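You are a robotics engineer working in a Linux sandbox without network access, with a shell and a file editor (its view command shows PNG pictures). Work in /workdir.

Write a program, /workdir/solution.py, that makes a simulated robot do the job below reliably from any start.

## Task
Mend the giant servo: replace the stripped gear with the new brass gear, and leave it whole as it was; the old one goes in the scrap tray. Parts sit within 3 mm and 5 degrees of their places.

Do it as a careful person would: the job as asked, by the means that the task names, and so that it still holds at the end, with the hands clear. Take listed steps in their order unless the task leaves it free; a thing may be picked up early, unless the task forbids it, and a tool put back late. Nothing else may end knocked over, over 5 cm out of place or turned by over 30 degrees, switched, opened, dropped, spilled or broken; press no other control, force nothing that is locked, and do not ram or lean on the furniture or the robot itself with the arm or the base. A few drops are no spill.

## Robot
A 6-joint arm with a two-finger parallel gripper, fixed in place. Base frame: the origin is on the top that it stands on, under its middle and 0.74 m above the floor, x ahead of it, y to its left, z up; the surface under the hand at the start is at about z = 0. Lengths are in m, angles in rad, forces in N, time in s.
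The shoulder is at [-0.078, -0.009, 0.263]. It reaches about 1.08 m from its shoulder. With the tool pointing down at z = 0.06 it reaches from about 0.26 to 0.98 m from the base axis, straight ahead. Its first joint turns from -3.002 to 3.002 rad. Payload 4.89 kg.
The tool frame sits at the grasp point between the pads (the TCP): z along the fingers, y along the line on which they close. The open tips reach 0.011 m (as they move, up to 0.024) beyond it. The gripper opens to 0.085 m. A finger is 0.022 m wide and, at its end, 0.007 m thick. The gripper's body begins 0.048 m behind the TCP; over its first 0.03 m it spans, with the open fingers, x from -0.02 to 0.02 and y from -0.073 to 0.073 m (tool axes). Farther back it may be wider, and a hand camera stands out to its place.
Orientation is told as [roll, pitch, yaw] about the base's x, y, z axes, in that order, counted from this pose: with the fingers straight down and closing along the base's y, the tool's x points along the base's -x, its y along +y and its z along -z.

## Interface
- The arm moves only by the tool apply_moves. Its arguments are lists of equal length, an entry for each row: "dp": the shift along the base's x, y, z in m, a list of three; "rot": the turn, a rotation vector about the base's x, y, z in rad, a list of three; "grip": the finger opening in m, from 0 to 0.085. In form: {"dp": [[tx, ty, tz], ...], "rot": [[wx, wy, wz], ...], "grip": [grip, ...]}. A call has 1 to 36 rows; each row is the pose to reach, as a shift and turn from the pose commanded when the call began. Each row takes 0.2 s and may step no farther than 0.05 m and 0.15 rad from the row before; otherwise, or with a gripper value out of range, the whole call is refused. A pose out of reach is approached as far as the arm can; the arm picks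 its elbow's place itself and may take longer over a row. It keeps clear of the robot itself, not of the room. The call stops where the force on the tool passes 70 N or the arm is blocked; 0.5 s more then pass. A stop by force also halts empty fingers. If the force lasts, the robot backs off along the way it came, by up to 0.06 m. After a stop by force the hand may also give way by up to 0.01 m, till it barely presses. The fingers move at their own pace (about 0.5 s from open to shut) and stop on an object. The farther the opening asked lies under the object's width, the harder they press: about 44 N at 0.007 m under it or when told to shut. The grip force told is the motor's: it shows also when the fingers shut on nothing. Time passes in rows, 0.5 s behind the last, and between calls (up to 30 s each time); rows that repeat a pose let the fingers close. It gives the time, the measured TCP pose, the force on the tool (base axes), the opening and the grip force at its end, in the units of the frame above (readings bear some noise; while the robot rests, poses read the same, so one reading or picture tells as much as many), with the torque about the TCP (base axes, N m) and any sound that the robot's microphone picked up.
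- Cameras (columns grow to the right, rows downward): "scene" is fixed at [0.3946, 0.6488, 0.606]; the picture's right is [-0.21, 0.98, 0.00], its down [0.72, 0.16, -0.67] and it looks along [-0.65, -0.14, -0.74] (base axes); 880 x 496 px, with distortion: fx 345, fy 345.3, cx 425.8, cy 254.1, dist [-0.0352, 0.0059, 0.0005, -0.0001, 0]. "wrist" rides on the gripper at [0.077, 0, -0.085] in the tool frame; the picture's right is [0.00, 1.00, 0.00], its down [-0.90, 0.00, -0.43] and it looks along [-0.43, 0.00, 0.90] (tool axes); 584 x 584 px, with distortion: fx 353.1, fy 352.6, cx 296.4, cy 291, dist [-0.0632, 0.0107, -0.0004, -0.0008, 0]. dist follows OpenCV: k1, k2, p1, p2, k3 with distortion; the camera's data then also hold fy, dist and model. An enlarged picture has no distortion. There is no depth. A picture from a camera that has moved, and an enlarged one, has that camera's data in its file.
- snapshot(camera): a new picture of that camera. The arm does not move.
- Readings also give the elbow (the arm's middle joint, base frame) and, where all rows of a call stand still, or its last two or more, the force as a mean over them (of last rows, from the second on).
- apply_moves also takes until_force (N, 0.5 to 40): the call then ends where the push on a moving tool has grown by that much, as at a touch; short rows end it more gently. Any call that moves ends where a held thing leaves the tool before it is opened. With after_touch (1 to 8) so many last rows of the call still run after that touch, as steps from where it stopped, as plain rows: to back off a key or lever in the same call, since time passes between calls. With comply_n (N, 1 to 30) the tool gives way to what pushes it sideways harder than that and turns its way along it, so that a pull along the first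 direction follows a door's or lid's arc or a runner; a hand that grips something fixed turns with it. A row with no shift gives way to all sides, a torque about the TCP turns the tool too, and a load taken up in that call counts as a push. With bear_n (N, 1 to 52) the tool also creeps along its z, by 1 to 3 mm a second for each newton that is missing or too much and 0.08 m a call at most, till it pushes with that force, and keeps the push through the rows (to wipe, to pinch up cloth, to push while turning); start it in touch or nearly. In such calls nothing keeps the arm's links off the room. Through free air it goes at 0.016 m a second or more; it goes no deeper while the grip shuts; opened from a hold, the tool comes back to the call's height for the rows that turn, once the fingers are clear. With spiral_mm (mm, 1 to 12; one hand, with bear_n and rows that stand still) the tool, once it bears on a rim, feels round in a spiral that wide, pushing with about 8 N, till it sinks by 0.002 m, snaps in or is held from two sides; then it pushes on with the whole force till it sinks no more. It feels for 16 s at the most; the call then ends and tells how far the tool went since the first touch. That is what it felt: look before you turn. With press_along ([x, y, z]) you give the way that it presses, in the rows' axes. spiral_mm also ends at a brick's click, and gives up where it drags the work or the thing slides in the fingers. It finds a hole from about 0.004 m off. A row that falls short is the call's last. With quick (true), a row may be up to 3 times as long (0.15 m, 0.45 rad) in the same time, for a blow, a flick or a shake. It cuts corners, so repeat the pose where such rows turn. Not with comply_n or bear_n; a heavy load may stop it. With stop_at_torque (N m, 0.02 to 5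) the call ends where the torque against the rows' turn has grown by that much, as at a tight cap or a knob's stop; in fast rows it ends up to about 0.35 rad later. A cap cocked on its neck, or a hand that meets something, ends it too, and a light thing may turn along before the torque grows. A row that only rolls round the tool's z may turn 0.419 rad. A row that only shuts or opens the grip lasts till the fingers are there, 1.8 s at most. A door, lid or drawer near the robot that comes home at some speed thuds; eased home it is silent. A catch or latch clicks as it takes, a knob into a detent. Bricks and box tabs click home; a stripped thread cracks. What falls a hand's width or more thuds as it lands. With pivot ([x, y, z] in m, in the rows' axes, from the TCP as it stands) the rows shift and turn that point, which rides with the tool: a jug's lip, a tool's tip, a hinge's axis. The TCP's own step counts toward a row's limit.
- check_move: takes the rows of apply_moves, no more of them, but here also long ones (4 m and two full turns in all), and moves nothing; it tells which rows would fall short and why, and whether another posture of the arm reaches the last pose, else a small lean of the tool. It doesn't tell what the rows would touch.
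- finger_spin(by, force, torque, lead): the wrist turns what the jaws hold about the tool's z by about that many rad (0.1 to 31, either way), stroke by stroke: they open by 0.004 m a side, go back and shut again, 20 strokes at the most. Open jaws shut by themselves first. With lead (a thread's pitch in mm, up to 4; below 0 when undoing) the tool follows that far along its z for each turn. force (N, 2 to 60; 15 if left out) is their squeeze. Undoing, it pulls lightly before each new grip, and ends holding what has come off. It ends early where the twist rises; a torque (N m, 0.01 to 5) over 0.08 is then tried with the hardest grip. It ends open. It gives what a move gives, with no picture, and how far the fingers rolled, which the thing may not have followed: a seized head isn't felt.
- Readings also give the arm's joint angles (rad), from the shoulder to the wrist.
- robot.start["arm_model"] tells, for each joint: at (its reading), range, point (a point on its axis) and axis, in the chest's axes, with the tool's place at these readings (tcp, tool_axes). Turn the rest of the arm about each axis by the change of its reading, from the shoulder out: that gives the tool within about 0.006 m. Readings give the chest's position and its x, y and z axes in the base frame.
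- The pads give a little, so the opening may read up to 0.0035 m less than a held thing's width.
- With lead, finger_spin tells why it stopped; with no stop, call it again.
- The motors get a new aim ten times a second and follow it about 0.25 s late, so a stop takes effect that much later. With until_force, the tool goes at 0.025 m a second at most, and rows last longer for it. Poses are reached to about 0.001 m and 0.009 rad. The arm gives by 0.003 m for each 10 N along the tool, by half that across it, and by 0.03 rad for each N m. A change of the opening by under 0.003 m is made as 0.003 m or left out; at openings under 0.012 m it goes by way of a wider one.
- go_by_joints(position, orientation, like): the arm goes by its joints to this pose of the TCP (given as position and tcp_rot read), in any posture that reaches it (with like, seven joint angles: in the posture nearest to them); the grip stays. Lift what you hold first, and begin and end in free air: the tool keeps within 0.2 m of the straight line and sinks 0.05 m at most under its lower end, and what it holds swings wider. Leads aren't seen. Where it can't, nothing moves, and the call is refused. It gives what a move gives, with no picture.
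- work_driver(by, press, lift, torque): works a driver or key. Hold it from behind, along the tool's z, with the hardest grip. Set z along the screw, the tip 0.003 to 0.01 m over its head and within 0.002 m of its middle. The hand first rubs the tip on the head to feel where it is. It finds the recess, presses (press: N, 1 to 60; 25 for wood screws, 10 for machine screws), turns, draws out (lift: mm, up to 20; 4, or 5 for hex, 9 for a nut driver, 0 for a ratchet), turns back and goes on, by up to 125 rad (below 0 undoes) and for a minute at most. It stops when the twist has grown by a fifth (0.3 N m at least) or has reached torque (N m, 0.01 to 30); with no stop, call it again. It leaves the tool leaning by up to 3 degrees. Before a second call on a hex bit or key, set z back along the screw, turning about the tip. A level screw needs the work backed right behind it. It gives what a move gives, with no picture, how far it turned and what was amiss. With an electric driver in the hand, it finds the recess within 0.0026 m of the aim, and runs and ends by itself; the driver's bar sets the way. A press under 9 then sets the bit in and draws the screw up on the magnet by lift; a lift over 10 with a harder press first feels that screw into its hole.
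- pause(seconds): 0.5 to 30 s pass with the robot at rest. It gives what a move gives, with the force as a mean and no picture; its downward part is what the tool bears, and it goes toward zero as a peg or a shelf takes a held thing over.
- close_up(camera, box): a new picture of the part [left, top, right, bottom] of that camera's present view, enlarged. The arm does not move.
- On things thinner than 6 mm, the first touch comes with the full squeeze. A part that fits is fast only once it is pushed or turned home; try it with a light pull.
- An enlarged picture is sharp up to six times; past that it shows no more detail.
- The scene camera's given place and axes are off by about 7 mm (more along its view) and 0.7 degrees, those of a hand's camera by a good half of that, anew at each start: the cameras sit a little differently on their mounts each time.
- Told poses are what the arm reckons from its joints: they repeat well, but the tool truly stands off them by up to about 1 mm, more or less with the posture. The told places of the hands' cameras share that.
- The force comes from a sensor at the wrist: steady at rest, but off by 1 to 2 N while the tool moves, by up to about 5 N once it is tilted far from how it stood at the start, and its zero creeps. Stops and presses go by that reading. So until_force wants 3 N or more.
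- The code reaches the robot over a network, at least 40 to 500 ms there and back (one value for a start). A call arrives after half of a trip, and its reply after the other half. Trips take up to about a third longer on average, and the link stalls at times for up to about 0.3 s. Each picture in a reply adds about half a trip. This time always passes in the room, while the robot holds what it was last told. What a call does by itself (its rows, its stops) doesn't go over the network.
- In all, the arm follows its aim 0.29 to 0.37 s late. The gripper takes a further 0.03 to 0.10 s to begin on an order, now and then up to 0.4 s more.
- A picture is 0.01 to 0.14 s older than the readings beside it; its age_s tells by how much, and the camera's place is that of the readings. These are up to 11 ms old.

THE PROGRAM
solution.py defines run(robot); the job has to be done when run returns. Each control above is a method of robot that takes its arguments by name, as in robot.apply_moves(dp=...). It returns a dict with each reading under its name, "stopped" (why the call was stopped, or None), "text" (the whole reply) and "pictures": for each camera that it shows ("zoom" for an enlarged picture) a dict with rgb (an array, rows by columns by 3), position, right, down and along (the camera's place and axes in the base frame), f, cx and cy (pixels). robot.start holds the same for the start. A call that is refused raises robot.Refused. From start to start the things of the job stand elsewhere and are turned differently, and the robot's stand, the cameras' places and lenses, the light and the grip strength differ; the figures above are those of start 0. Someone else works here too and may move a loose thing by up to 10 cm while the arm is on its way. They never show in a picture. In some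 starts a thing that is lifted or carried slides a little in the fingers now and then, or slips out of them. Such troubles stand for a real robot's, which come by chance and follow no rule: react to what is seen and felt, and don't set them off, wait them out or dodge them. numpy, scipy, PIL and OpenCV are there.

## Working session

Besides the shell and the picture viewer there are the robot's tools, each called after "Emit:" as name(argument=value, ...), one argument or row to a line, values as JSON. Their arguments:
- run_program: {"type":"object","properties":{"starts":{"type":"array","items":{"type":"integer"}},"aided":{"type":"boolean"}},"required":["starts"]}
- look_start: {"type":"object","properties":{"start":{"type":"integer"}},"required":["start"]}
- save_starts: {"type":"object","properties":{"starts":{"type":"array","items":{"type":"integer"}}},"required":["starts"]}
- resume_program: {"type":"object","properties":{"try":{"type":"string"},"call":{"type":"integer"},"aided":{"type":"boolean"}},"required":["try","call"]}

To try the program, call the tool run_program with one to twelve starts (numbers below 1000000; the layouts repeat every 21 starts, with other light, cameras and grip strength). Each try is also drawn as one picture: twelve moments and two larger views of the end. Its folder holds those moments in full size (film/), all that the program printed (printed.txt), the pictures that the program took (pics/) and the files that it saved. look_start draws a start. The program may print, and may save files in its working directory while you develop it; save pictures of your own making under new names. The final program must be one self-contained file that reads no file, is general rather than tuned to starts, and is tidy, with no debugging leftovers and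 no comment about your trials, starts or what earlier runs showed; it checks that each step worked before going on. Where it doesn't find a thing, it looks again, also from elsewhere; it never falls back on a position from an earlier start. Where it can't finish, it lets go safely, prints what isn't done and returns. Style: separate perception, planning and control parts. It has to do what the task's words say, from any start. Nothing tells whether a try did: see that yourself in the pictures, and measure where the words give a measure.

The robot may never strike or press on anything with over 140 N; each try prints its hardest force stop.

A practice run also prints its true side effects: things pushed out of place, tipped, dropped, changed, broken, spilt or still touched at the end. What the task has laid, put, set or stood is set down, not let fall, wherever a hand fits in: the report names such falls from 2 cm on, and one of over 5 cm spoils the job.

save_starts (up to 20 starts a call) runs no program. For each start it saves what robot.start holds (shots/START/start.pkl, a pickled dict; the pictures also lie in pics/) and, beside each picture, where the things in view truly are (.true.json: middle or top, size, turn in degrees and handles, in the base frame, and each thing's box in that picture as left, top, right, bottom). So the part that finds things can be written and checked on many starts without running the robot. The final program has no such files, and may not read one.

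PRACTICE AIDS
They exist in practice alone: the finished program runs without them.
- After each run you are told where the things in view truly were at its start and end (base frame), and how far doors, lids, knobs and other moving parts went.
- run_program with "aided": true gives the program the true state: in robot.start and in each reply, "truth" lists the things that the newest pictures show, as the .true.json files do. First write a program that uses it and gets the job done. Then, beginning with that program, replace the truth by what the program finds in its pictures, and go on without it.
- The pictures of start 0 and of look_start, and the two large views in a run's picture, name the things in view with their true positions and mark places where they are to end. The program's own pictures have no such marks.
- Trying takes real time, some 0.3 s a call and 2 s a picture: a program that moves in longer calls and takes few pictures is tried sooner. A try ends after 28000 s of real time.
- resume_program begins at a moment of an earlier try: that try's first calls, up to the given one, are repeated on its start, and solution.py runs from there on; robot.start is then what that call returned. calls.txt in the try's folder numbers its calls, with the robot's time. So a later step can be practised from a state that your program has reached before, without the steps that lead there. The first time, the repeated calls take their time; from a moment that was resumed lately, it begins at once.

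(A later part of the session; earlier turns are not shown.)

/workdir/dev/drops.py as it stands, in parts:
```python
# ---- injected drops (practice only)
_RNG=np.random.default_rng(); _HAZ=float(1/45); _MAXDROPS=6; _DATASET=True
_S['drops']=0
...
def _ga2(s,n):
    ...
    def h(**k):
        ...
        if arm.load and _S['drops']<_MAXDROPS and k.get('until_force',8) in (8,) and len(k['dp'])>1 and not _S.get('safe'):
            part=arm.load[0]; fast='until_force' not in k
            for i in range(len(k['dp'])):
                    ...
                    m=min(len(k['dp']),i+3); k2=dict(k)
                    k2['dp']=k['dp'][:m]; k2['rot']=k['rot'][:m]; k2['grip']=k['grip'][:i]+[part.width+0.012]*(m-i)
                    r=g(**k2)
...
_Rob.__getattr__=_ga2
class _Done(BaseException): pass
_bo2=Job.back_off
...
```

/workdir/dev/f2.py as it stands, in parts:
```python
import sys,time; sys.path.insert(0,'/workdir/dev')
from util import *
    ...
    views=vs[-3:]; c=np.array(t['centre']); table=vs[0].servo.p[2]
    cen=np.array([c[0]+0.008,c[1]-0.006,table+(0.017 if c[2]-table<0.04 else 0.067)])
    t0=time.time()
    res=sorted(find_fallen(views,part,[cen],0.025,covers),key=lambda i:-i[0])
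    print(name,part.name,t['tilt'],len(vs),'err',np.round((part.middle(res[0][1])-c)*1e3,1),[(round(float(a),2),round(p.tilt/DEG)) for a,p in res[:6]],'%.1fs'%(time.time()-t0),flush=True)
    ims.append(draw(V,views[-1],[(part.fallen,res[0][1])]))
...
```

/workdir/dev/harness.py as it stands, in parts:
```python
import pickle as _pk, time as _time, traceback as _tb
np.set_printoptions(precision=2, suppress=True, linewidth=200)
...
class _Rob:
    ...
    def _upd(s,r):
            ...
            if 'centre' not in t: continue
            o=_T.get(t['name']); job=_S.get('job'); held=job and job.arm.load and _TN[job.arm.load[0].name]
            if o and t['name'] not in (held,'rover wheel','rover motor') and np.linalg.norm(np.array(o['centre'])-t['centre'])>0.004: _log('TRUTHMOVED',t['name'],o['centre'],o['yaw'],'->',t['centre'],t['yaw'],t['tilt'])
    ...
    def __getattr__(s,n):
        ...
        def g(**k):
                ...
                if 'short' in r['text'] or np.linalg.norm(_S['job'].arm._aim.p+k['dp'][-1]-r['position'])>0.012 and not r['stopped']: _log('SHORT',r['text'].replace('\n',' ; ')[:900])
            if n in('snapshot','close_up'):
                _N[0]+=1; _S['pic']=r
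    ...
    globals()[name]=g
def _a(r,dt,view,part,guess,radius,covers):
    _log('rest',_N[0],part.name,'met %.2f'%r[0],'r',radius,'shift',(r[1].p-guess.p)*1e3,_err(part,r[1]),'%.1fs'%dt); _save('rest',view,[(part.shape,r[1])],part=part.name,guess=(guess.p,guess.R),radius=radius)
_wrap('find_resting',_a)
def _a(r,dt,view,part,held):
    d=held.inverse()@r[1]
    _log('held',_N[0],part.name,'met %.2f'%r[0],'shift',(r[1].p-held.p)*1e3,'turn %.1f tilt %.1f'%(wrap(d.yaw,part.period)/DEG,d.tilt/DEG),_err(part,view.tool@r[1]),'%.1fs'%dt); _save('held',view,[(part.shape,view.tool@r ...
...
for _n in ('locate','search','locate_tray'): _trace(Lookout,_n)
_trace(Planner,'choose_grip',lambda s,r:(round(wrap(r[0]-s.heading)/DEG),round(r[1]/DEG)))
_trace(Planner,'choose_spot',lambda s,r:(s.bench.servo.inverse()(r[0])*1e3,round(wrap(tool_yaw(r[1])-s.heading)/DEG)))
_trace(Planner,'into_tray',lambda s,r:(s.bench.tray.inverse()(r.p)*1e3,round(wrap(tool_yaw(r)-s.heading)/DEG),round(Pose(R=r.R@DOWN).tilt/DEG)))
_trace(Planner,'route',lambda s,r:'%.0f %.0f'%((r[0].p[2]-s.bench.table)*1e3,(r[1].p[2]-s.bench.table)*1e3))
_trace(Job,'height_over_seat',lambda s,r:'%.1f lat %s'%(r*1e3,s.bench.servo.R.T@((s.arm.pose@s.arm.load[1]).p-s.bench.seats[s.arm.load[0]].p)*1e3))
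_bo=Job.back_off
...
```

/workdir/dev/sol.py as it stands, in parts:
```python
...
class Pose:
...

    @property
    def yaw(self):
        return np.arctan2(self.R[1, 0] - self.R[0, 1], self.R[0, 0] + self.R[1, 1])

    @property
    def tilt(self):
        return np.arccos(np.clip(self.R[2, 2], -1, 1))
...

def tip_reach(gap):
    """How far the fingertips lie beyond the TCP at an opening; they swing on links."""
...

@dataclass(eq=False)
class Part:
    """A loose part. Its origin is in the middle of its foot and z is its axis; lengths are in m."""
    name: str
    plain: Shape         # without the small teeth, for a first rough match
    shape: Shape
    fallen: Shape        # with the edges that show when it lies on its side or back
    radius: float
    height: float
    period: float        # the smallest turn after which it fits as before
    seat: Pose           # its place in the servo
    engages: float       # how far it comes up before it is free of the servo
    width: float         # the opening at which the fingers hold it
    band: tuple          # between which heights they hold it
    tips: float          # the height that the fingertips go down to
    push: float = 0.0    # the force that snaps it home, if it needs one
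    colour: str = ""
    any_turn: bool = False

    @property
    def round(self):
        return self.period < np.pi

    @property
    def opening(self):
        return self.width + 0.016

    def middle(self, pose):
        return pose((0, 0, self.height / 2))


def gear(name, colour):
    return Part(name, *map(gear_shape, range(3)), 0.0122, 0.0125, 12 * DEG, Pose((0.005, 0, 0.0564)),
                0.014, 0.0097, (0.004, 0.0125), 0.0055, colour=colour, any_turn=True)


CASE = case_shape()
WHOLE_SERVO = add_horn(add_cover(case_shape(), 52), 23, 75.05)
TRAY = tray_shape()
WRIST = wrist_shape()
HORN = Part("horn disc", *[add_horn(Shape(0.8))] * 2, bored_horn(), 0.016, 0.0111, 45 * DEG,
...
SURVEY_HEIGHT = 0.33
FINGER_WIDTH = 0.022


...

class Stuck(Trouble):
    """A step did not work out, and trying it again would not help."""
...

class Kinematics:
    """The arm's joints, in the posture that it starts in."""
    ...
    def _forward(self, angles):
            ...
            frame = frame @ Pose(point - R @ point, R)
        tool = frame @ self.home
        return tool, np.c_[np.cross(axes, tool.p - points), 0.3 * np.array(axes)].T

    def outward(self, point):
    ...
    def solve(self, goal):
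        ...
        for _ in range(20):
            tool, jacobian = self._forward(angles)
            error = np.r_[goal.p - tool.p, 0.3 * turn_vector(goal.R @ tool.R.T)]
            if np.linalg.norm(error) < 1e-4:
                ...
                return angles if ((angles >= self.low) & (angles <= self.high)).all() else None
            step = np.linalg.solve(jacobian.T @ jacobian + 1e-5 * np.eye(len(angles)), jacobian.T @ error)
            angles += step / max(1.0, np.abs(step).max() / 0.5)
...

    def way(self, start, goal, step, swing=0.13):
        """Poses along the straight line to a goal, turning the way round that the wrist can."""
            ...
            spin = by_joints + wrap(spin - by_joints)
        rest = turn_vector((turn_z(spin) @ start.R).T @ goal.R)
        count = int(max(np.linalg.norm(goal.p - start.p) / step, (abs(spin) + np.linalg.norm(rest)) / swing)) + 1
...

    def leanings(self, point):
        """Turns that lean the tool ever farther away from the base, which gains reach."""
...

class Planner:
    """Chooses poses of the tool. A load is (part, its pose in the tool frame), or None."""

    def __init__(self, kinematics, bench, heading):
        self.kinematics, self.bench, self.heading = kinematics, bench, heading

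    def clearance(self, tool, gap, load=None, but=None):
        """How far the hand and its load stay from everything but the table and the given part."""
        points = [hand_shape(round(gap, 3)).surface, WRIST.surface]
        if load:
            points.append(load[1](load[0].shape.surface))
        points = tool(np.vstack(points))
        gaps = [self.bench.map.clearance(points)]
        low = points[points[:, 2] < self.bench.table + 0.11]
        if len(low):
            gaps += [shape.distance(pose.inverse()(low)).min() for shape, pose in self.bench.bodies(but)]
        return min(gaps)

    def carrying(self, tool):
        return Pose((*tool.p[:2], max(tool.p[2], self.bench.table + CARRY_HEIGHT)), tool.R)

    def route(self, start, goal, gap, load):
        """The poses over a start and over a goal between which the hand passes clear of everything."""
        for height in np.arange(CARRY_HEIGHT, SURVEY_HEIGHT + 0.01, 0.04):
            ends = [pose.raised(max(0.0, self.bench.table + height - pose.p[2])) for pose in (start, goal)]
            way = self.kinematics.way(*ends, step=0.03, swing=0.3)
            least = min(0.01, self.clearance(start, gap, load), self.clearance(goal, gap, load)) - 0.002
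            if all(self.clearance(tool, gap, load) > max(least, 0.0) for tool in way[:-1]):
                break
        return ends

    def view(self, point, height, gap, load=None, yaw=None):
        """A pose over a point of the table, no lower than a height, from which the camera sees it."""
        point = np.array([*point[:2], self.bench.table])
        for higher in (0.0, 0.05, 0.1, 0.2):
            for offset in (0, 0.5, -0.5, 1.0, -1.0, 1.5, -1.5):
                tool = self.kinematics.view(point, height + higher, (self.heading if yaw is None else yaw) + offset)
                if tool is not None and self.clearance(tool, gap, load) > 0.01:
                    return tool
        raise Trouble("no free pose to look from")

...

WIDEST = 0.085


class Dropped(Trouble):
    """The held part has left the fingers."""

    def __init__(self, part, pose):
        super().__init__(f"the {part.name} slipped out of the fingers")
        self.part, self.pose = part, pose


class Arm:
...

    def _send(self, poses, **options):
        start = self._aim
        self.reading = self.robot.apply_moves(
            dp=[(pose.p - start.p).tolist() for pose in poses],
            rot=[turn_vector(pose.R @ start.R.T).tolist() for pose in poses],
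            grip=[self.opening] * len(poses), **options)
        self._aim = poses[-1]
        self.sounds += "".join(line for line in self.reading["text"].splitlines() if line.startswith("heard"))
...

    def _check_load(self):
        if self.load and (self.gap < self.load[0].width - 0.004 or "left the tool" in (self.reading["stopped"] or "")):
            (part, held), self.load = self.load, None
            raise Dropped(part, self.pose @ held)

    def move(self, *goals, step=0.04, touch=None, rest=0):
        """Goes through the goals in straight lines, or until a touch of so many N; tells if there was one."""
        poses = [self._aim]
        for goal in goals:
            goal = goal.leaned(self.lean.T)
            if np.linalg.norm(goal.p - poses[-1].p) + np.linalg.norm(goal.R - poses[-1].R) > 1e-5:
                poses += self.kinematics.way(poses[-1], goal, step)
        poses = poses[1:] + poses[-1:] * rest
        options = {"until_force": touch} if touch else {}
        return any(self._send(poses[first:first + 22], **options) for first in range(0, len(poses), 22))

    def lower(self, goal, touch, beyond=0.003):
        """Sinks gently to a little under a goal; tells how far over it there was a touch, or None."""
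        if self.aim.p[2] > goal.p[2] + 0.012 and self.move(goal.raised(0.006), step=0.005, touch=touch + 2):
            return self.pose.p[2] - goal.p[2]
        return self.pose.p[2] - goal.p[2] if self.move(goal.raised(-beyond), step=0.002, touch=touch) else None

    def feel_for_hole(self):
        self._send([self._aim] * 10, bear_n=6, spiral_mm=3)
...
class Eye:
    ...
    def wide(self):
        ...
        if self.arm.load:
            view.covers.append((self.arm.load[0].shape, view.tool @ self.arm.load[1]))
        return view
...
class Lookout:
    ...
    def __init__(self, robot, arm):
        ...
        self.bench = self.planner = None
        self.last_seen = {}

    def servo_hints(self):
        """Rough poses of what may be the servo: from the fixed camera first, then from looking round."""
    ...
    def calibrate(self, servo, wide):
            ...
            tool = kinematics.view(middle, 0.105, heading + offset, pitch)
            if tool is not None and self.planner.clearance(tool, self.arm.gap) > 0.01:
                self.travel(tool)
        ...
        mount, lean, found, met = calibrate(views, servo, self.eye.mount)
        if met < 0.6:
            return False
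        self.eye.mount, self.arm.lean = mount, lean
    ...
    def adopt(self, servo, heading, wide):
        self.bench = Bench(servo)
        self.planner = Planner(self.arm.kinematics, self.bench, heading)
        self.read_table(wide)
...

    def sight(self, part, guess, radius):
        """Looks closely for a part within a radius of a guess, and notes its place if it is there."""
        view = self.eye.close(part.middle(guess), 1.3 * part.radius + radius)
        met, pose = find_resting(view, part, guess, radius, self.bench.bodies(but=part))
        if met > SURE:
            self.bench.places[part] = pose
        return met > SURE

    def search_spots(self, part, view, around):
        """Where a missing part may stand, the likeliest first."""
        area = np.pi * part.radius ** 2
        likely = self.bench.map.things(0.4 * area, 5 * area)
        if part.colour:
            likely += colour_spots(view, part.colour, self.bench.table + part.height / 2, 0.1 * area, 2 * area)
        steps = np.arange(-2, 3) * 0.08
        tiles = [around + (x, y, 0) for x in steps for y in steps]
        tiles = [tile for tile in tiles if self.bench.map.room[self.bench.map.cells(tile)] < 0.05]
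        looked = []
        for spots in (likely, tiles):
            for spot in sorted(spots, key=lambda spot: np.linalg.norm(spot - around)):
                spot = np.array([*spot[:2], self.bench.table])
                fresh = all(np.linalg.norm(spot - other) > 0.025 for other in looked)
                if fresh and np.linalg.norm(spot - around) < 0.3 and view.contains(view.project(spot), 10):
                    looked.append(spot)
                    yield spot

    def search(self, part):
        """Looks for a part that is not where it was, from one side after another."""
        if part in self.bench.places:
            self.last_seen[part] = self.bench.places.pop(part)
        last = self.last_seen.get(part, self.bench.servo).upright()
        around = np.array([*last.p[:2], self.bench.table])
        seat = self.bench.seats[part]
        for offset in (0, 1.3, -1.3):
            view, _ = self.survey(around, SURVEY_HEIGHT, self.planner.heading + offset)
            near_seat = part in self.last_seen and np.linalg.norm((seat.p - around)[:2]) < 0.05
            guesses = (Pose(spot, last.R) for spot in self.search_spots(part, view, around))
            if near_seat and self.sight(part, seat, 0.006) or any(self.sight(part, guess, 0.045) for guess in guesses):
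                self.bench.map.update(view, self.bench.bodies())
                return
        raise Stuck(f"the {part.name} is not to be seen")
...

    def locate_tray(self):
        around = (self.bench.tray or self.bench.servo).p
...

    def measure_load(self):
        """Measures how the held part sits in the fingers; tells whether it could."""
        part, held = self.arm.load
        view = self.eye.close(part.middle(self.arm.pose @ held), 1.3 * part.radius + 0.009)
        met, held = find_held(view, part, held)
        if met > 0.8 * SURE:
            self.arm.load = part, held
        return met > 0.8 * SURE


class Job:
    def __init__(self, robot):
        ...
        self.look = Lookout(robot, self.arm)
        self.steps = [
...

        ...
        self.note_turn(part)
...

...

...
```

View /workdir/pics/a.png

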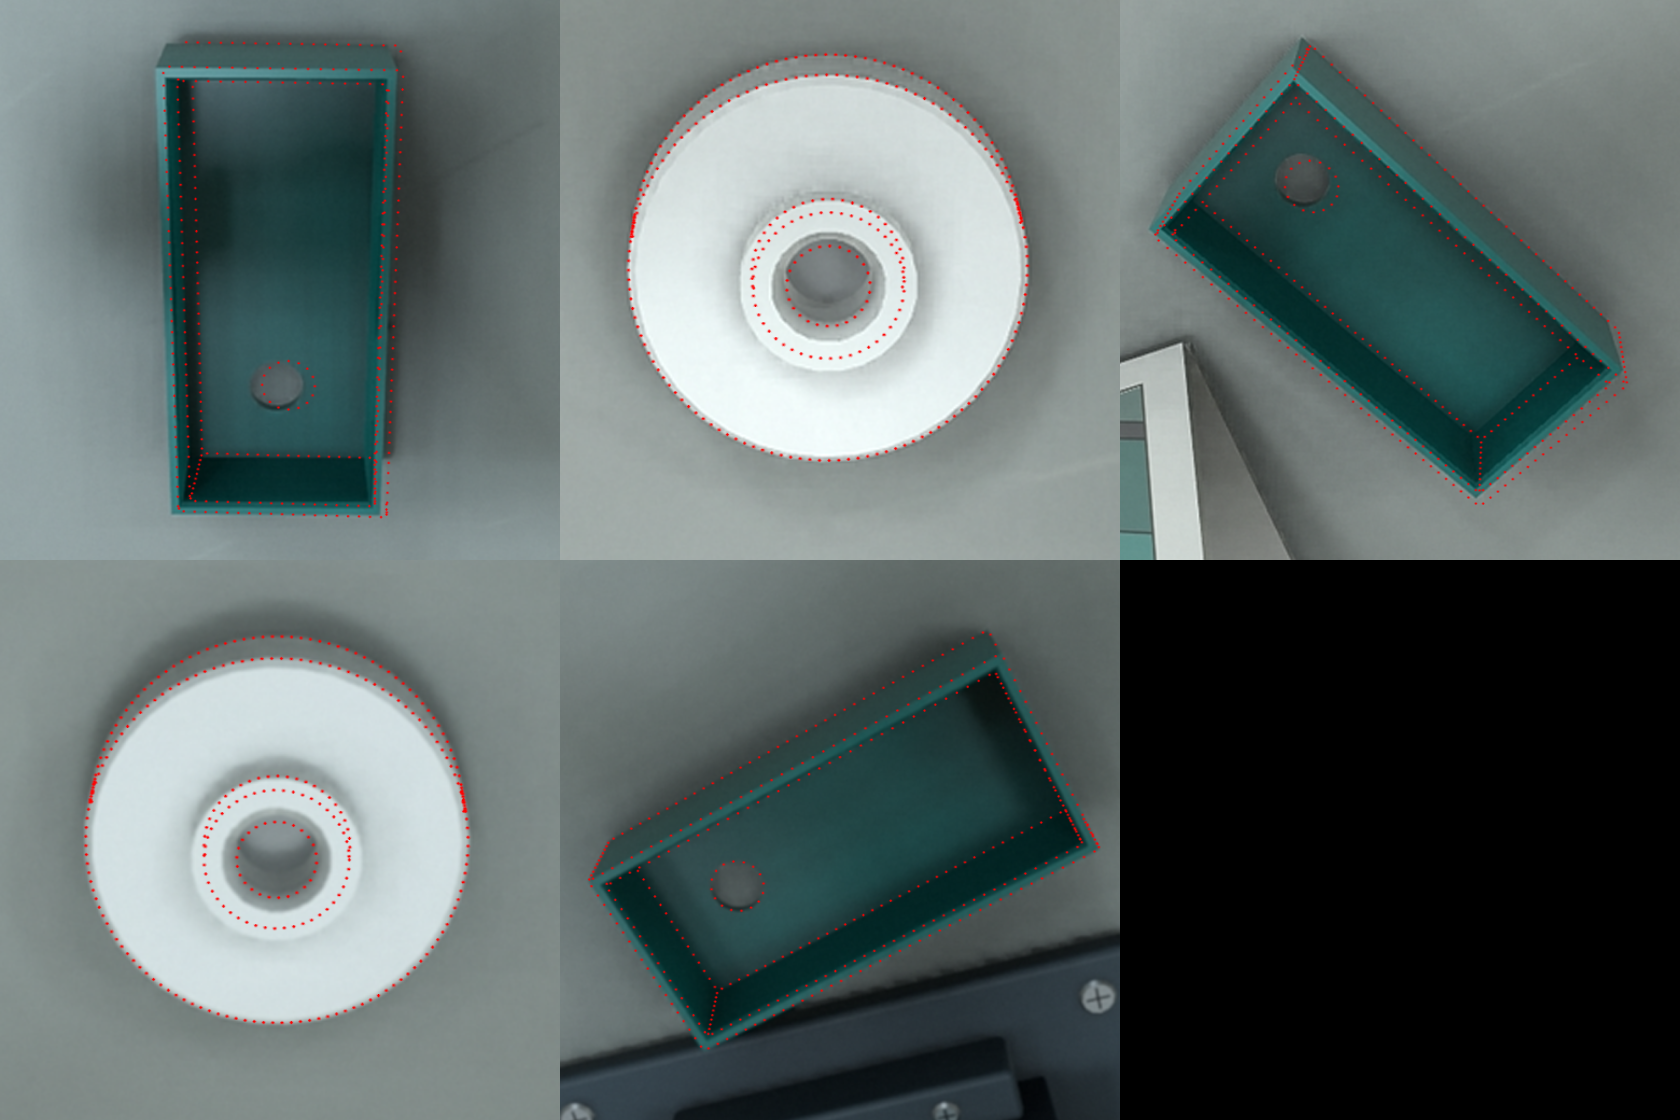

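```bash
cd /workdir/dev; python3 - <<'E'
import sys; sys.path.insert(0,'/workdir/dev')
from ed import *
sub('3_models.py','shape.rod(6, z, z + 3.6, (x, 0), rims=(z,))','shape.rod(7, z, z + 3.6, (x, 0), rims=(z,))')
sub('3_models.py','''    shape.circle(3.3, 0, face=-1)
    shape.circle(6.1, 3.5, face=-1)
''','''    shape.circle(4.2, 0, face=-1)
''')
sub('3_models.py','''    shape.rod(4.08, 15.4, 23.2, rims=(23.2,), outline=True)
''','''    shape.pitch = 0.3 if detail > 1 else shape.pitch
    shape.rod(4.08, 15.4, 23.2, rims=(23.2,), outline=True)
''')
between('5_detect.py','def home_in','def colour_mask','''def home_in(views, part, pose):
    """Turns a rough pose of a fallen part by ever smaller steps to where the evidence is strongest."""
    blur, axes = 0.045 * part.radius, np.eye(3)[:2 if part.round else 3]
    for step in np.array([8, 8, 4, 2]) * DEG:
        lattice = Lattice(views, part, part.middle(pose), 6 * blur, 6 * blur, blur)
        turns = [np.zeros(3), *(step * axes), *(-step * axes)]
        pose = max((lattice.best(pose.R @ turn(vector)) for vector in turns), key=lambda item: item[0])[1]
    return pose


def fit_fallen(views, part, pose, covers):
    """The share of its edges met in several views and the pose of a part that lies very near a pose."""
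    reach, middle = 0.045 * part.radius, Pose((0, 0, part.height / 2))
    spins = spun(pose @ middle, *((part.period, part.period / 4) if part.round else (2 * np.pi, np.pi)))
    fits = [refine(views, part.fallen, spin @ middle.inverse(), (0.001,) * 3 + (0.05,) * 3, 1.5 * reach, covers)
            for spin in spins]
    pose = max(fits, key=lambda item: item[0])[1]
    return np.mean([refine([view], part.fallen, pose, (0.0003,) * 3 + (0.005,) * 3, reach, covers)[0]
                    for view in views]), pose


def find_fallen(views, part, floors, radius, covers):
    """The share of its edges met and the pose of a part that lies any way up within a radius of some points."""
    blur, matches, starts = (0.045 if part.round else 0.08) * part.radius, [], []
    for floor in floors:
        lattice = Lattice(views, part, floor + UP * (0.006 + 0.45 * part.radius), radius, 0.005 + 0.5 * part.radius, blur)
        matches += [lattice.best(R) for R in attitudes(part)]
    for _, pose in sorted(matches, key=lambda item: -item[0]):
        if len(starts) < 10 and all(pose.R[:, 2] @ other.R[:, 2] < np.cos(25 * DEG) or np.linalg.norm(
                part.middle(pose) - part.middle(other)) > part.radius / 2 for other in starts):
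            starts.append(pose)
    poses = [home_in(views, part, pose) for pose in starts]
    poses += [find_resting(views[-1], part, Pose(floor), radius, covers)[1] for floor in floors]

    def evidence(fit):
        return fit[0] * np.sqrt(sum(len(outline(view, part.fallen, fit[1])[0]) for view in views))

    return sorted(((*f,evidence(f)) for f in (fit_fallen(views, part, pose, covers) for pose in poses)), key=lambda f:-f[2])


''')
E
./build.sh; sed -i 's/table+(0.017 if c\[2\]-table<0.04 else 0.067)/table+(0 if c[2]-table<0.04 else 0.054)/; s/sorted(find_fallen(views,part,\[cen\],0.025,covers),key=lambda i:-i\[0\])/find_fallen(views,part,[cen],0.025,covers)/; s/\[(round(float(a),2),round(p.tilt\/DEG)) for a,p in res\[:6\]\]/[(round(float(a),2),round(e),round(p.tilt\/DEG)) for a,p,e in res[:1]+[r for r in res if abs(r[1].tilt-res[0][1].tilt)>0.35][:1]]/' f2.py
export OMP_NUM_THREADS=1; python3 f2.py a output horn cover > /tmp/a.txt 2>&1 & python3 f2.py b brass strip > /tmp/b.txt 2>&1; wait; cat /tmp/a.txt /tmp/b.txt
```

```text
013_start100 output gear 48 5 err [ 0.5 -1.2  0.7] [(0.52, 24, 48), (0.21, 9, 111)] 13.0s
013_start103 gear cover 11 5 err [0.  0.  1.3] [(0.9, 22, 12), (0.42, 14, 168)] 11.3s
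013_start105 output gear 50 5 err [0.  1.  0.7] [(0.52, 24, 51), (0.23, 10, 146)] 13.9s
013_start106 output gear 126 5 err [-0.3  1.3  0.8] [(0.39, 19, 123), (0.27, 12, 55)] 13.8s
013_start110 output gear 126 5 err [ 1.5 -0.   0.1] [(0.46, 21, 126), (0.35, 16, 54)] 13.5s
017_start0 gear cover 180 4 err [-0.7  1.  -0.5] [(0.62, 21, 180), (0.5, 14, 6)] 10.9s
017_start1 horn disc 0 4 err [ 0.1 -0.5 -0.8] [(0.93, 28, 1), (0.64, 19, 179)] 7.3s
017_start1 gear cover 0 4 err [0.5 0.1 0.4] [(0.87, 21, 0), (0.39, 13, 180)] 10.9s
017_start1 output gear 50 4 err [ 0.6 -0.1  0.3] [(0.54, 25, 50), (0.22, 10, 150)] 12.1s
017_start10 horn disc 0 4 err [-0.2 -0.5  1.2] [(0.85, 25, 1), (0.47, 14, 169)] 7.4s
017_start10 gear cover 180 4 err [-0.4 -0.4  0.6] [(0.56, 19, 178), (0.51, 14, 1)] 11.2s
017_start10 output gear 50 4 err [0.5 0.2 1.7] [(0.42, 19, 51), (0.22, 10, 136)] 12.2s
017_start2 gear cover 180 4 err [-0.2 -0.8  0.3] [(0.59, 20, 180), (0.59, 16, 0)] 10.8s
017_start3 horn disc 0 4 err [ 0.9  0.6 -0.6] [(0.89, 27, 1), (0.63, 19, 178)] 7.9s
017_start3 gear cover 0 4 err [ 0.7 -0.1  0.2] [(0.89, 24, 0), (0.44, 15, 180)] 10.7s
017_start4 horn disc 180 4 err [-1.2 -0.9 -0.8] [(0.86, 25, 180), (0.64, 19, 1)] 7.9s
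017_start4 gear cover 180 4 err [-0.9 -1.2 -0.3] [(0.64, 22, 180), (0.65, 17, 4)] 10.8s
017_start4 output gear 50 4 err [-0.5 -0.6  0.1] [(0.55, 25, 51), (0.24, 11, 143)] 11.2s
017_start5 gear cover 180 4 err [-0.   0.6 -0.8] [(0.58, 20, 180), (0.7, 18, 0)] 9.9s
017_start5 output gear 75 4 err [-0.2 -0.1 -1. ] [(0.59, 26, 75), (0.25, 11, 34)] 12.2s
017_start7 gear cover 180 4 err [ 0.8 -0.6  0.5] [(0.65, 22, 180), (0.75, 19, 0)] 10.4s
017_start7 output gear 126 4 err [-0.2 -0.6  1.3] [(0.42, 19, 126), (0.29, 13, 59)] 11.2s
017_start8 horn disc 180 4 err [-0.  -0.7 -0.7] [(0.85, 25, 179), (0.63, 19, 1)] 7.9s
017_start8 gear cover 165 4 err [-0.1 -0.7  0.1] [(0.58, 20, 166), (0.63, 17, 14)] 10.3s
017_start8 output gear 126 4 err [ 0.3 -0.7 -0.3] [(0.39, 18, 125), (0.3, 14, 61)] 12.0s
017_start9 horn disc 180 4 err [ 0.5  0.2 -2. ] [(0.85, 25, 180), (0.62, 19, 0)] 7.7s
017_start9 gear cover 180 4 err [ 1.3 -0.1 -1.8] [(0.61, 21, 180), (0.73, 19, 0)] 11.2s
017_start0 stripped gear 126 4 err [-1.   0.5 -0.6] [(0.55, 18, 126), (0.21, 7, 152)] 8.6s
017_start0 brass gear 125 4 err [-0.7 -0.4 -0.7] [(0.59, 20, 125), (0.21, 7, 69)] 9.0s
017_start1 stripped gear 128 4 err [ 0.6 -0.4  0.7] [(0.46, 15, 128), (0.21, 6, 155)] 8.9s
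017_start10 brass gear 128 4 err [-0.  -0.4  1.1] [(0.51, 16, 128), (0.17, 5, 96)] 8.7s
017_start2 stripped gear 0 4 err [-0.1 -0.1  1.1] [(0.49, 21, 0), (0.15, 6, 40)] 9.2s
017_start2 brass gear 0 4 err [ 0.7 -0.3  0.7] [(0.46, 19, 1), (0.22, 8, 22)] 9.3s
017_start3 stripped gear 0 4 err [0.8 0.5 0.1] [(0.41, 17, 0), (0.18, 7, 84)] 9.4s
017_start3 brass gear 0 4 err [ 0.5 -0.4  0.4] [(0.57, 24, 0), (0.26, 9, 91)] 8.5s
017_start4 stripped gear 125 4 err [-1.1 -0.4 -0.1] [(0.48, 15, 125), (0.19, 7, 57)] 8.4s
017_start4 brass gear 127 4 err [-1. -1. -1.] [(0.59, 20, 127), (0.25, 9, 96)] 9.0s
017_start5 stripped gear 0 4 err [ 0.1  0.3 -0.7] [(0.49, 21, 0), (0.16, 5, 152)] 9.0s
017_start5 brass gear 0 4 err [-0.4  0.3  0.1] [(0.48, 20, 1), (0.15, 5, 49)] 9.1s
017_start7 stripped gear 90 4 err [ 0.4 -0.3  0.9] [(0.41, 14, 88), (0.3, 10, 115)] 9.1s
017_start7 brass gear 125 4 err [-0.  -0.5  0.1] [(0.6, 20, 125), (0.26, 8, 152)] 9.0s
017_start8 stripped gear 0 4 err [ 0.2 -0.4  0.3] [(0.4, 17, 1), (0.31, 10, 147)] 8.3s
017_start8 brass gear 0 3 err [ 0.5 -0.3  0.5] [(0.5, 21, 2), (0.2, 6, 24)] 8.5s
017_start9 stripped gear 0 4 err [ 1.   0.1 -0.6] [(0.48, 20, 0), (0.15, 6, 25)] 8.8s
017_start9 brass gear 126 4 err [ 1.1  0.6 -1.8] [(0.52, 17, 126), (0.22, 6, 154)] 9.2s
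```

```bash
cd /workdir/dev; python3 - <<'E'
import sys; sys.path.insert(0,'/workdir/dev')
from ed import *
sub('1_geo.py','''    @property
    def yaw(self):''','''    @property
    def stands(self):
        return self.tilt < 5 * DEG

    @property
    def yaw(self):''')
between('3_models.py','@dataclass(eq=False)\nclass Part',None,'''@dataclass(eq=False)
class Hold:
    """Where the fingers hold a part; lengths are in m."""
    width: float         # the opening at which they hold it
    height: float        # of the middle of their contact, along the part's axis
    across: int = 1      # the part's axis along which they close, unless it is round

    @property
    def opening(self):
        return min(self.width + 0.016, WIDEST)

    def centre(self, pose):
        return pose((0, 0, self.height))


@dataclass(eq=False)
class Part:
    """A loose part. Its origin is in the middle of its foot and z is its axis; lengths are in m."""
    name: str
    plain: Shape         # without the small teeth, for a first rough match
    shape: Shape
    fallen: Shape        # with the edges that show when it lies on its side or back
    radius: float
    height: float
    period: float        # the smallest turn after which it fits as before
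    seat: Pose           # its place in the servo
    engages: float       # how far it comes up before it is free of the servo
    hold: Hold           # for when it stands upright
    tips: float          # the height that the fingertips then go down to
    rescues: tuple       # the holds for when it has fallen over
    rests: tuple         # the tilts in degrees at which it stays when let go, or settles upright
    sure: float          # the share of its edges that has to be met when it has fallen
    push: float = 0.0    # the force that snaps it home, if it needs one
    colour: str = ""
    any_turn: bool = False

    @property
    def round(self):
        return self.period < np.pi

    def middle(self, pose):
        return pose((0, 0, self.height / 2))


@dataclass(eq=False)
class Load:
    """A part in the fingers, with its pose in the tool frame."""
    part: Part
    hold: Hold
    held: Pose

    @property
    def rescued(self):
        return self.hold is not self.part.hold


def gear(name, colour):
    return Part(name, *map(gear_shape, range(3)), radius=0.0122, height=0.0125, period=12 * DEG,
                seat=Pose((0.005, 0, 0.0564)), engages=0.014, hold=Hold(0.0097, 0.00825), tips=0.0055,
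                rescues=(Hold(0.0225, 0.002),), rests=(0, 30, 58, 127), sure=0.34, colour=colour, any_turn=True)


CASE = case_shape()
WHOLE_SERVO = add_horn(add_cover(case_shape(), 52), 23, 75.05)
TRAY = tray_shape()
WRIST = wrist_shape()
HORN = Part("horn disc", *[add_horn(Shape(0.8))] * 2, bored_horn(), radius=0.016, height=0.0111, period=45 * DEG,
            seat=Pose((0.023, 0, 0.07505)), engages=0.007, hold=Hold(0.032, 0.00705), tips=0.002,
            rescues=(Hold(0.032, 0.00705),), rests=(0, 30, 55, 92, 180), sure=0.55, push=22)
COVER = Part("gear cover", *[add_cover(Shape(1.0))] * 2, hollow_cover(), radius=0.0443, height=0.0226,
             period=360 * DEG, seat=Pose((0, 0, 0.052)), engages=0.030, hold=Hold(0.0378, 0.011), tips=0.006,
             rescues=(Hold(0.0378, 0.011), Hold(0.0798, 0.011, across=0)), rests=(0, 20, 35, 91, 180), sure=0.47,
             push=31, colour="teal")
OUTPUT_GEAR = Part("output gear", *map(output_shape, range(3)), radius=0.0137, height=0.0295, period=360 / 34 * DEG,
                   seat=Pose((0.023, 0, 0.052)), engages=0.009, hold=Hold(0.0254, 0.0129), tips=0.0075,
                   rescues=(Hold(0.0254, 0.0129),), rests=(0, 10, 52, 126), sure=0.33)
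OLD_GEAR = gear("stripped gear", "")
NEW_GEAR = gear("brass gear", "brass")
''')
sub('3_models.py','def tip_reach(gap):','WIDEST = 0.085\nFINGER_WIDTH = 0.022\n\n\ndef tip_reach(gap):')

# ---------------- detect
between('5_detect.py','def find_resting','def attitudes','''def find_standing(view, part, guess, radius, covers):
    """The share of its edges met and the pose of a part that stands within a radius of a guess."""
    met, pose = find_part(view, part, guess, radius, (0.003, 0.003, 0.002, 0.005, 0.005, 0.1), covers)
    return met * right_colour(view, part, pose), pose


def find_held(view, load):
    """The share of its edges met and the pose in the tool frame of a part that may have slid in the fingers."""
    spread, results = (0.003, 0.0005, 0.003, 0.02, 0.1, 0.1), []
    centre = Pose(load.hold.centre(load.held))
    for pitch in np.array([0, 10, -10, 20, -20, 32, -32]) * DEG:
        guess = view.tool @ centre @ Pose(R=turn((0, pitch, 0))) @ centre.inverse() @ load.held
        results.append(find_part(view, load.part, guess, 0.007, spread, axes=view.tool.R))
        if results[-1][0] > 0.5:
            break
    met, pose = max(results, key=lambda item: item[0])
    ray = unit(pose.p - view.pose.p)
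    depth_doubt = np.clip((view.tool(load.held.p) - pose.p) @ ray, -0.6 * MM, 0.6 * MM)
    return met, view.tool.inverse() @ pose.shifted(ray * depth_doubt)


''')
between('5_detect.py','def fit_fallen','def colour_mask','''def fit_fallen(views, part, pose, covers):
    """The share of its edges met in several views and the pose of a part that lies very near a pose."""
    reach, middle = 0.045 * part.radius, Pose((0, 0, part.height / 2))
    spins = spun(pose @ middle, *((part.period, part.period / 4) if part.round else (2 * np.pi, np.pi)))
    fits = [refine(views, part.fallen, spin @ middle.inverse(), (0.001,) * 3 + (0.05,) * 3, 1.5 * reach, covers)
            for spin in spins]
    pose = max(fits, key=lambda item: item[0])[1]
    met = [refine([view], part.fallen, pose, (0.0003,) * 3 + (0.005,) * 3, reach, covers)[0] for view in views]
    return np.mean(met) * any(right_colour(view, part, pose) for view in views), pose


def find_lying(view, part, guess, radius, covers):
    """The share of its edges met and the pose of a part that lies as guessed, but for a shift within a radius."""
    lattice = Lattice([view], part, part.middle(guess), radius, 0.0, 0.045 * part.radius)
    return fit_fallen([view], part, lattice.best(guess.R)[1], covers)


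def find_fallen(views, part, floor, radius, covers):
    """The share of its edges met and the pose of a part that lies any way up within a radius of a pose."""
    lattice = Lattice(views, part, floor.p + UP * (0.006 + 0.45 * part.radius), radius, 0.005 + 0.5 * part.radius,
                      (0.045 if part.round else 0.08) * part.radius)
    starts = []
    for _, pose in sorted(map(lattice.best, attitudes(part)), key=lambda item: -item[0]):
        if len(starts) < 10 and all(pose.R[:, 2] @ other.R[:, 2] < np.cos(25 * DEG) or np.linalg.norm(
                part.middle(pose) - part.middle(other)) > part.radius / 2 for other in starts):
            starts.append(pose)
    poses = [home_in(views, part, pose) for pose in starts] + [find_standing(views[-1], part, floor, radius, covers)[1]]

    def evidence(fit):
        met, pose = fit
        middle = part.middle(pose)[None]
        if part.round and any(shape.distance(place.inverse()(middle))[0] < -1.6 * MM for shape, place in covers):
            return 0.0
        return met * np.sqrt(sum(len(outline(view, part.fallen, pose)[0]) for view in views))

    return max((fit_fallen(views, part, pose, covers) for pose in poses), key=evidence)


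''')
between('5_detect.py','def is_brass','def find_servo','''def right_colour(view, part, pose):
    """Whether the cover is teal and, of the two like gears, the brass one alone is deep yellow somewhere."""
    if part in (HORN, OUTPUT_GEAR):
        return True
    inside = silhouette(view, [(part.shape, pose)])
    if part is COVER:
        return colour_mask(view.rgb, part.colour)[inside].sum() > 0.15 * inside.sum()
    r, g, b = (view.gradients(1)[2] - 32)[inside].T
    return ((b < 0.68 * np.minimum(r, g)).sum() > 0.05 * len(b)) == (part is NEW_GEAR)


''')
sub('5_detect.py','return (*unpack(rough + x), min(met))','return (*unpack(rough + x), np.mean(met))')
sub('5_detect.py','''    def on_table(self, part):
        return part in self.places and abs(self.places[part].p[2] - self.table) < 0.003
''','''    def on_servo(self, part):
        return part.middle(self.places[part])[2] > self.table + 0.045
''')

# ---------------- plan
sub('6_plan.py','FINGER_WIDTH = 0.022\n','PITCHES = (-38 * DEG, 53 * DEG)      # beyond these the camera or the wrist would come near the table\n')
sub('6_plan.py','''class Kinematics:''','''def tool_lean(tool):
    """The rotation vector that leans the tool from straight down."""
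    return turn_vector(tool.R @ tool_axes(tool_yaw(tool)).T)


class Kinematics:''')
sub('6_plan.py','''        tool = frame @ self.home
        return tool, np.c_[np.cross(axes, tool.p - points), 0.3 * np.array(axes)].T
''','''        return frame @ self.home, np.array(points), np.array(axes)
''')
sub('6_plan.py','''            tool, jacobian = self._forward(angles)
''','''            tool, points, axes = self._forward(angles)
''')
sub('6_plan.py','''            step = np.linalg.solve(jacobian.T''','''            jacobian = np.c_[np.cross(axes, tool.p - points), 0.3 * axes].T
            step = np.linalg.solve(jacobian.T''')
sub('6_plan.py','''    def way(self, start''','''    def wrist_joints(self, tool):
        """Where the last three joints are, and the forearm's end; None if the pose is out of reach."""
        angles = self.solve(tool)
        if angles is None:
            return None
        points = self._forward(angles)[1]
        return np.vstack([points[-3:], 0.75 * points[-3] + 0.25 * points[-4]])

    def way(self, start''')
between('6_plan.py','        rest = turn_vector((turn_z(spin)','    def leanings','''        yaw, lean, more = tool_yaw(start), tool_lean(start), tool_lean(goal) - tool_lean(start)
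        count = int(max(np.linalg.norm(goal.p - start.p) / step, (abs(spin) + np.linalg.norm(more)) / swing)) + 1
        return [Pose(start.p + share * (goal.p - start.p), turn(lean + share * more) @ tool_axes(yaw + share * spin))
                for share in np.arange(1, count + 1) / count]

''')
between('6_plan.py','class Planner:',None,'''class Planner:
    """Chooses poses of the tool. can_go tells whether the arm would pass through poses clear of its own body."""

    def __init__(self, kinematics, can_go, bench, heading):
        self.kinematics, self.can_go, self.bench, self.heading = kinematics, can_go, bench, heading

    def clearance(self, tool, gap, load=None, but=None):
        """How far the hand and its load stay from everything but the table and the given part."""
        points = [hand_shape(round(gap, 3)).surface, WRIST.surface]
        if load:
            points.append(load.held(load.part.shape.surface))
        points = tool(np.vstack(points))
        gaps = [self.bench.map.clearance(points)]
        low = points[points[:, 2] < self.bench.table + 0.11]
        if len(low):
            gaps += [shape.distance(pose.inverse()(low)).min() for shape, pose in self.bench.bodies(but)]
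        joints = self.kinematics.wrist_joints(tool) if np.linalg.norm(tool_lean(tool)) > 22 * DEG else None
        if joints is not None:
            gaps += [self.bench.map.clearance(joints) - 0.05, joints[:, 2].min() - self.bench.table - 0.1]
        return min(gaps)

    def carrying(self, tool):
        return Pose((*tool.p[:2], max(tool.p[2], self.bench.table + CARRY_HEIGHT)), tool.R)

    def reaches(self, tool):
        return self.kinematics.reaches(tool, self.carrying(tool)) and self.can_go(self.carrying(tool), tool)

    def route(self, start, goal, gap, load):
        """The poses over a start and over a goal between which the hand passes clear of everything."""
        enough = max(0.0, min(0.01, self.clearance(start, gap, load), self.clearance(goal, gap, load)) - 0.002)
        routes = []
        for height in np.arange(CARRY_HEIGHT, SURVEY_HEIGHT + 0.01, 0.04):
            ends = [pose.raised(max(0.0, self.bench.table + height - pose.p[2])) for pose in (start, goal)]
            if routes and not self.kinematics.reaches(*ends):
                break
            way = self.kinematics.way(*ends, step=0.03, swing=0.3)
            room = min((self.clearance(tool, gap, load) for tool in way[:-1]), default=1.0)
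            if room > enough:
                return ends
            routes.append((room, ends))
        return max(routes, key=lambda item: item[0])[1]

    def view(self, point, height, gap, load=None, yaw=None):
        """A pose over a point of the table, no lower than a height, from which the camera sees it."""
        point = np.array([*point[:2], self.bench.table])
        for higher in (0.0, 0.05, 0.1, 0.2, -0.06):
            for offset in (0, 0.5, -0.5, 1.0, -1.0, 1.5, -1.5):
                tool = self.kinematics.view(point, height + higher, (self.heading if yaw is None else yaw) + offset)
                if tool is not None and self.clearance(tool, gap, load) > 0.01 and self.can_go(tool):
                    return tool
        raise Trouble("no free pose to look from")

    @staticmethod
    def grip(part, place, yaw, pitch=0.0):
        """The tool's pose for holding an upright part."""
        R, hold = tool_axes(yaw, pitch), part.hold
        to_tips = (hold.height - part.tips - FINGER_WIDTH / 2 * abs(np.sin(pitch))) / np.cos(pitch)
        return Pose(hold.centre(place) + R[:, 2] * (to_tips - tip_reach(hold.width)), R)

    def square(self, part, place):
        """The yaw at which to hold a part so that it goes back as it was with the hand's usual heading."""
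        return self.heading + (0.0 if part.any_turn else wrap(place.yaw - self.bench.seats[part].yaw))

    def plain_grips(self, part, place):
        """(cost, tool pose, hold) of the grips on an upright part."""
        for offset in np.arange(-180, 180, 10 if part.round else 180) * DEG:
            for pitch in np.array([0, 7, -7, 14, -14, 21, -21, 28, -28]) * DEG:
                cost = 0.002 * abs(offset) + 0.012 * (offset != 0 and not part.any_turn)
                tool = self.grip(part, place, self.square(part, place) + offset, pitch)
                yield cost + 0.03 * abs(pitch) + 0.006 * (pitch != 0), tool, part.hold

    @staticmethod
    def closing_lines(part, hold, place):
        """The directions in which the fingers can close on a fallen part."""
        if part.round and place.tilt > 174 * DEG:
            return [turn_z(angle)[:, 1] for angle in np.arange(8) * np.pi / 4]
        line = unit(np.cross(place.R[:, 2], UP)) if part.round else place.R[:, hold.across]
        return [line, -line] if abs(line[2]) < 0.65 else []

    def rescue_grips(self, part, place):
        """(cost, tool pose, hold) of the grips on a fallen part; those that can right it farthest cost least."""
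        for hold in part.rescues:
            for line in self.closing_lines(part, hold, place):
                down = unit(line * line[2] - UP)
                for pitch in np.linspace(*PITCHES, 14):
                    R = np.c_[np.cross(line, down), line, down] @ turn((0, pitch, 0))
                    for aside, bite in ((0, 0.004), (0.004, 0.003), (0.007, 0.003), (0.0085, 0.002)):
                        on_pad = (aside * np.sign(R[2, 0]) * -1, 0, tip_reach(hold.width) - bite)
                        tool = Pose(hold.centre(place) - R @ on_pad, R)
                        if tool(hand_shape(hold.width).surface)[:, 2].min() > self.bench.table + 0.0006:
                            for tilt, release in self.releases(Load(part, hold, tool.inverse() @ place))[:1]:
                                yield (0.03 * tilt + 0.008 * (pitch ** 2 + release ** 2) + aside + 0.1 * hold.width
                                       + 0.001 * abs(wrap(tool_yaw(tool) - self.heading))), tool, hold
                            break

    def choose_grip(self, part):
        """The tool's pose and the hold for the plainest grip on a part that the arm reaches and that has room."""
        place = self.bench.places[part]
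        if self.bench.seated(part):
            return self.grip(part, place, self.square(part, place)), part.hold
        options = self.plain_grips(part, place) if place.stands else self.rescue_grips(part, place)
        best, best_cost = None, np.inf
        for cost, tool, hold in sorted(options, key=lambda item: item[0]):
            if cost >= best_cost:
                break
            room = self.clearance(tool, hold.opening, but=part)
            cost += 3 * max(0.0, 0.004 - room)
            if room > -0.003 and cost < best_cost and self.reaches(tool):
                best, best_cost = (tool, hold), cost
        if best is None:
            raise Trouble(f"there is no way to grip the {part.name}")
        return best

    @staticmethod
    def laying(load, point, R):
        """The tool's pose, with the given axes, that lays its load on a point of a level top."""
        place = Pose(R=R) @ load.held
        return Pose(point - (*load.part.middle(place)[:2], place(load.part.shape.surface)[:, 2].min()), R)

    def releases(self, load):
        """(tilt of the load, pitch of the tool) at which it can be let go on a level top, the most upright first."""
        axis, found = DOWN @ load.held.R[:, 2], []
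        for tilt in np.array(load.part.rests) * DEG:
            for pitch in sorted({*wrap(np.array([tilt, -tilt]) - np.arctan2(axis[0], axis[2]))}, key=abs):
                if PITCHES[0] <= pitch <= PITCHES[1]:
                    tool = self.laying(load, np.zeros(3), tool_axes(0, pitch))
                    if tool(hand_shape(load.hold.width).surface)[:, 2].min() > 0.0003:
                        found.append((tilt, pitch))
        return found

    def fits(self, load, spot, tool):
        """Whether a part can be laid at a spot with the tool's pose and be taken from there again."""
        part, place = load.part, Pose(spot, (tool @ load.held).upright().R)
        again = self.grip(part, place, self.heading if load.rescued else self.square(part, place))
        return (self.bench.map.room[self.bench.map.cells(spot)] > part.radius + 0.012
                and self.clearance(tool, load.hold.opening, load) > 0.008
                and self.clearance(again, load.hold.opening) > 0.008
                and self.kinematics.reaches(again.shifted(0.02 * self.kinematics.outward(spot)))
                and self.reaches(tool))

    def choose_spot(self, load):
        """A roomy spot of bare table near the servo, and the tool's pose that lays the load there."""
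        part, table_map = load.part, self.bench.map
        spots, room = table_map.points[::5, ::5].reshape(-1, 3), table_map.room[::5, ::5].ravel()
        for shape, pose in self.bench.bodies():
            room = np.minimum(room, shape.distance(pose.inverse()(spots + UP * 0.004)))
        away = np.linalg.norm(spots - self.bench.servo.p, axis=1)
        cost = away + 3 * np.maximum(0.0, part.radius + (0.07 if load.rescued else 0.04) - room) + 0.3 * (
            (spots - self.bench.servo.p) @ self.kinematics.outward(self.bench.servo.p))
        usable = np.flatnonzero((room > part.radius + 0.012) & (away < 0.26))
        for _, pitch in self.releases(load) + [(None, 0.0)]:
            for offset in (0, 0.8, -0.8, 1.6, -1.6, 2.4, -2.4):
                for spot in spots[usable[np.argsort(cost[usable])][:200:4 if load.rescued else 1]]:
                    tool = self.laying(load, spot, tool_axes(self.heading + offset, pitch))
                    if self.fits(load, spot, tool):
                        return spot, tool
        raise Trouble(f"there is no free spot for the {part.name}")

    def level_pitch(self, load):
        """The tool's pitch at which its load stands as nearly upright as it can."""
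        return next((pitch for _, pitch in self.releases(load)), 0.0)

    def into_tray(self, load):
        """The tool's pose that sets its load on the tray's floor, leaning no more than the reach demands."""
        tray, pitch = self.bench.tray, self.level_pitch(load)
        spots = sorted(((x, y, 0.004) for x in (0, -0.014, 0.014, -0.027, 0.027) for y in (0, -0.012, 0.012)),
                       key=lambda spot: np.hypot(*spot[:2]))
        for lean in self.kinematics.leanings(tray.p):
            for spot in tray(spots):
                for offset in (0, 0.5, -0.5, 1.0, -1.0, 1.6, -1.6):
                    tool = self.laying(load, spot, lean @ tool_axes(self.heading + offset, pitch))
                    if not self.kinematics.reaches(tool, self.carrying(tool)):
                        break
                    if self.clearance(tool.raised(0.004), load.hold.opening, load) > 0.003 and self.reaches(tool):
                        return tool
        raise Trouble("there is no way into the tray")

    def into_seat(self, load):
        """The tool's pose that puts its load in its seat, or None if it is held too far askew for that."""
        part, seat = load.part, self.bench.seats[load.part]
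        yaw = (Pose(R=tool_axes(self.heading)) @ load.held).yaw
        tool = Pose(seat.p, turn_z(yaw + wrap(seat.yaw - yaw, part.period))) @ load.held.inverse()
        askew = abs(wrap(tool_yaw(tool) - self.heading)) > 6 * DEG + part.period % np.pi / 2
        leans = np.linalg.norm(tool_lean(tool)) > 6 * DEG
        return None if load.rescued or askew or leans or not self.kinematics.reaches(tool) else tool
''')
sub('6_plan.py','(aside * np.sign(R[2, 0]) * -1, 0,','(-aside * np.sign(R[2, 0]), 0,')

# ---------------- control
sub('7_control.py','WIDEST = 0.085\n\n\n','')
sub('7_control.py','''    def __init__(self, part, pose):
        super().__init__(f"the {part.name} slipped out of the fingers")
        self.part, self.pose = part, pose
''','''    def __init__(self, part, pose):
        super().__init__(f"the {part.name} slipped out of the fingers")
        self.part, self.pose = part, pose
''')
sub('7_control.py','''    def _send(self, poses, **options):
        start = self._aim
        self.reading = self.robot.apply_moves(
            dp=[(pose.p - start.p).tolist() for pose in poses],
            rot=[turn_vector(pose.R @ start.R.T).tolist() for pose in poses],
            grip=[self.opening] * len(poses), **options)
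''','''    def _way(self, goals, step, swing):
        poses = [self._aim]
        for goal in goals:
            goal = goal.leaned(self.lean.T)
            if np.linalg.norm(goal.p - poses[-1].p) + np.linalg.norm(goal.R - poses[-1].R) > 1e-5:
                poses += self.kinematics.way(poses[-1], goal, step, swing)
        return poses

    def _rows(self, poses):
        return {"dp": [(pose.p - self._aim.p).tolist() for pose in poses],
                "rot": [turn_vector(pose.R @ self._aim.R.T).tolist() for pose in poses],
                "grip": [self.opening] * len(poses)}

    def can_go(self, *goals):
        """Asks the robot whether it would get through the goals; only it knows where its own body is."""
        return "would fall short" not in self.robot.check_move(**self._rows(self._way(goals, 0.1, 0.5)))["text"]

    def _send(self, poses, **options):
        start = self._aim
        self.reading = self.robot.apply_moves(**self._rows(poses), **options)
''')
between('7_control.py','    def _check_load','    def feel_for_hole','''    def _check_load(self):
        load = self.load
        if load and (self.gap < load.hold.width - 0.004 or "left the tool" in (self.reading["stopped"] or "")):
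            self.load = None
            raise Dropped(load.part, self.pose @ load.held)

    def move(self, *goals, step=0.04, touch=None, rest=0):
        """Goes through the goals in straight lines, or until a touch of so many N; tells if there was one."""
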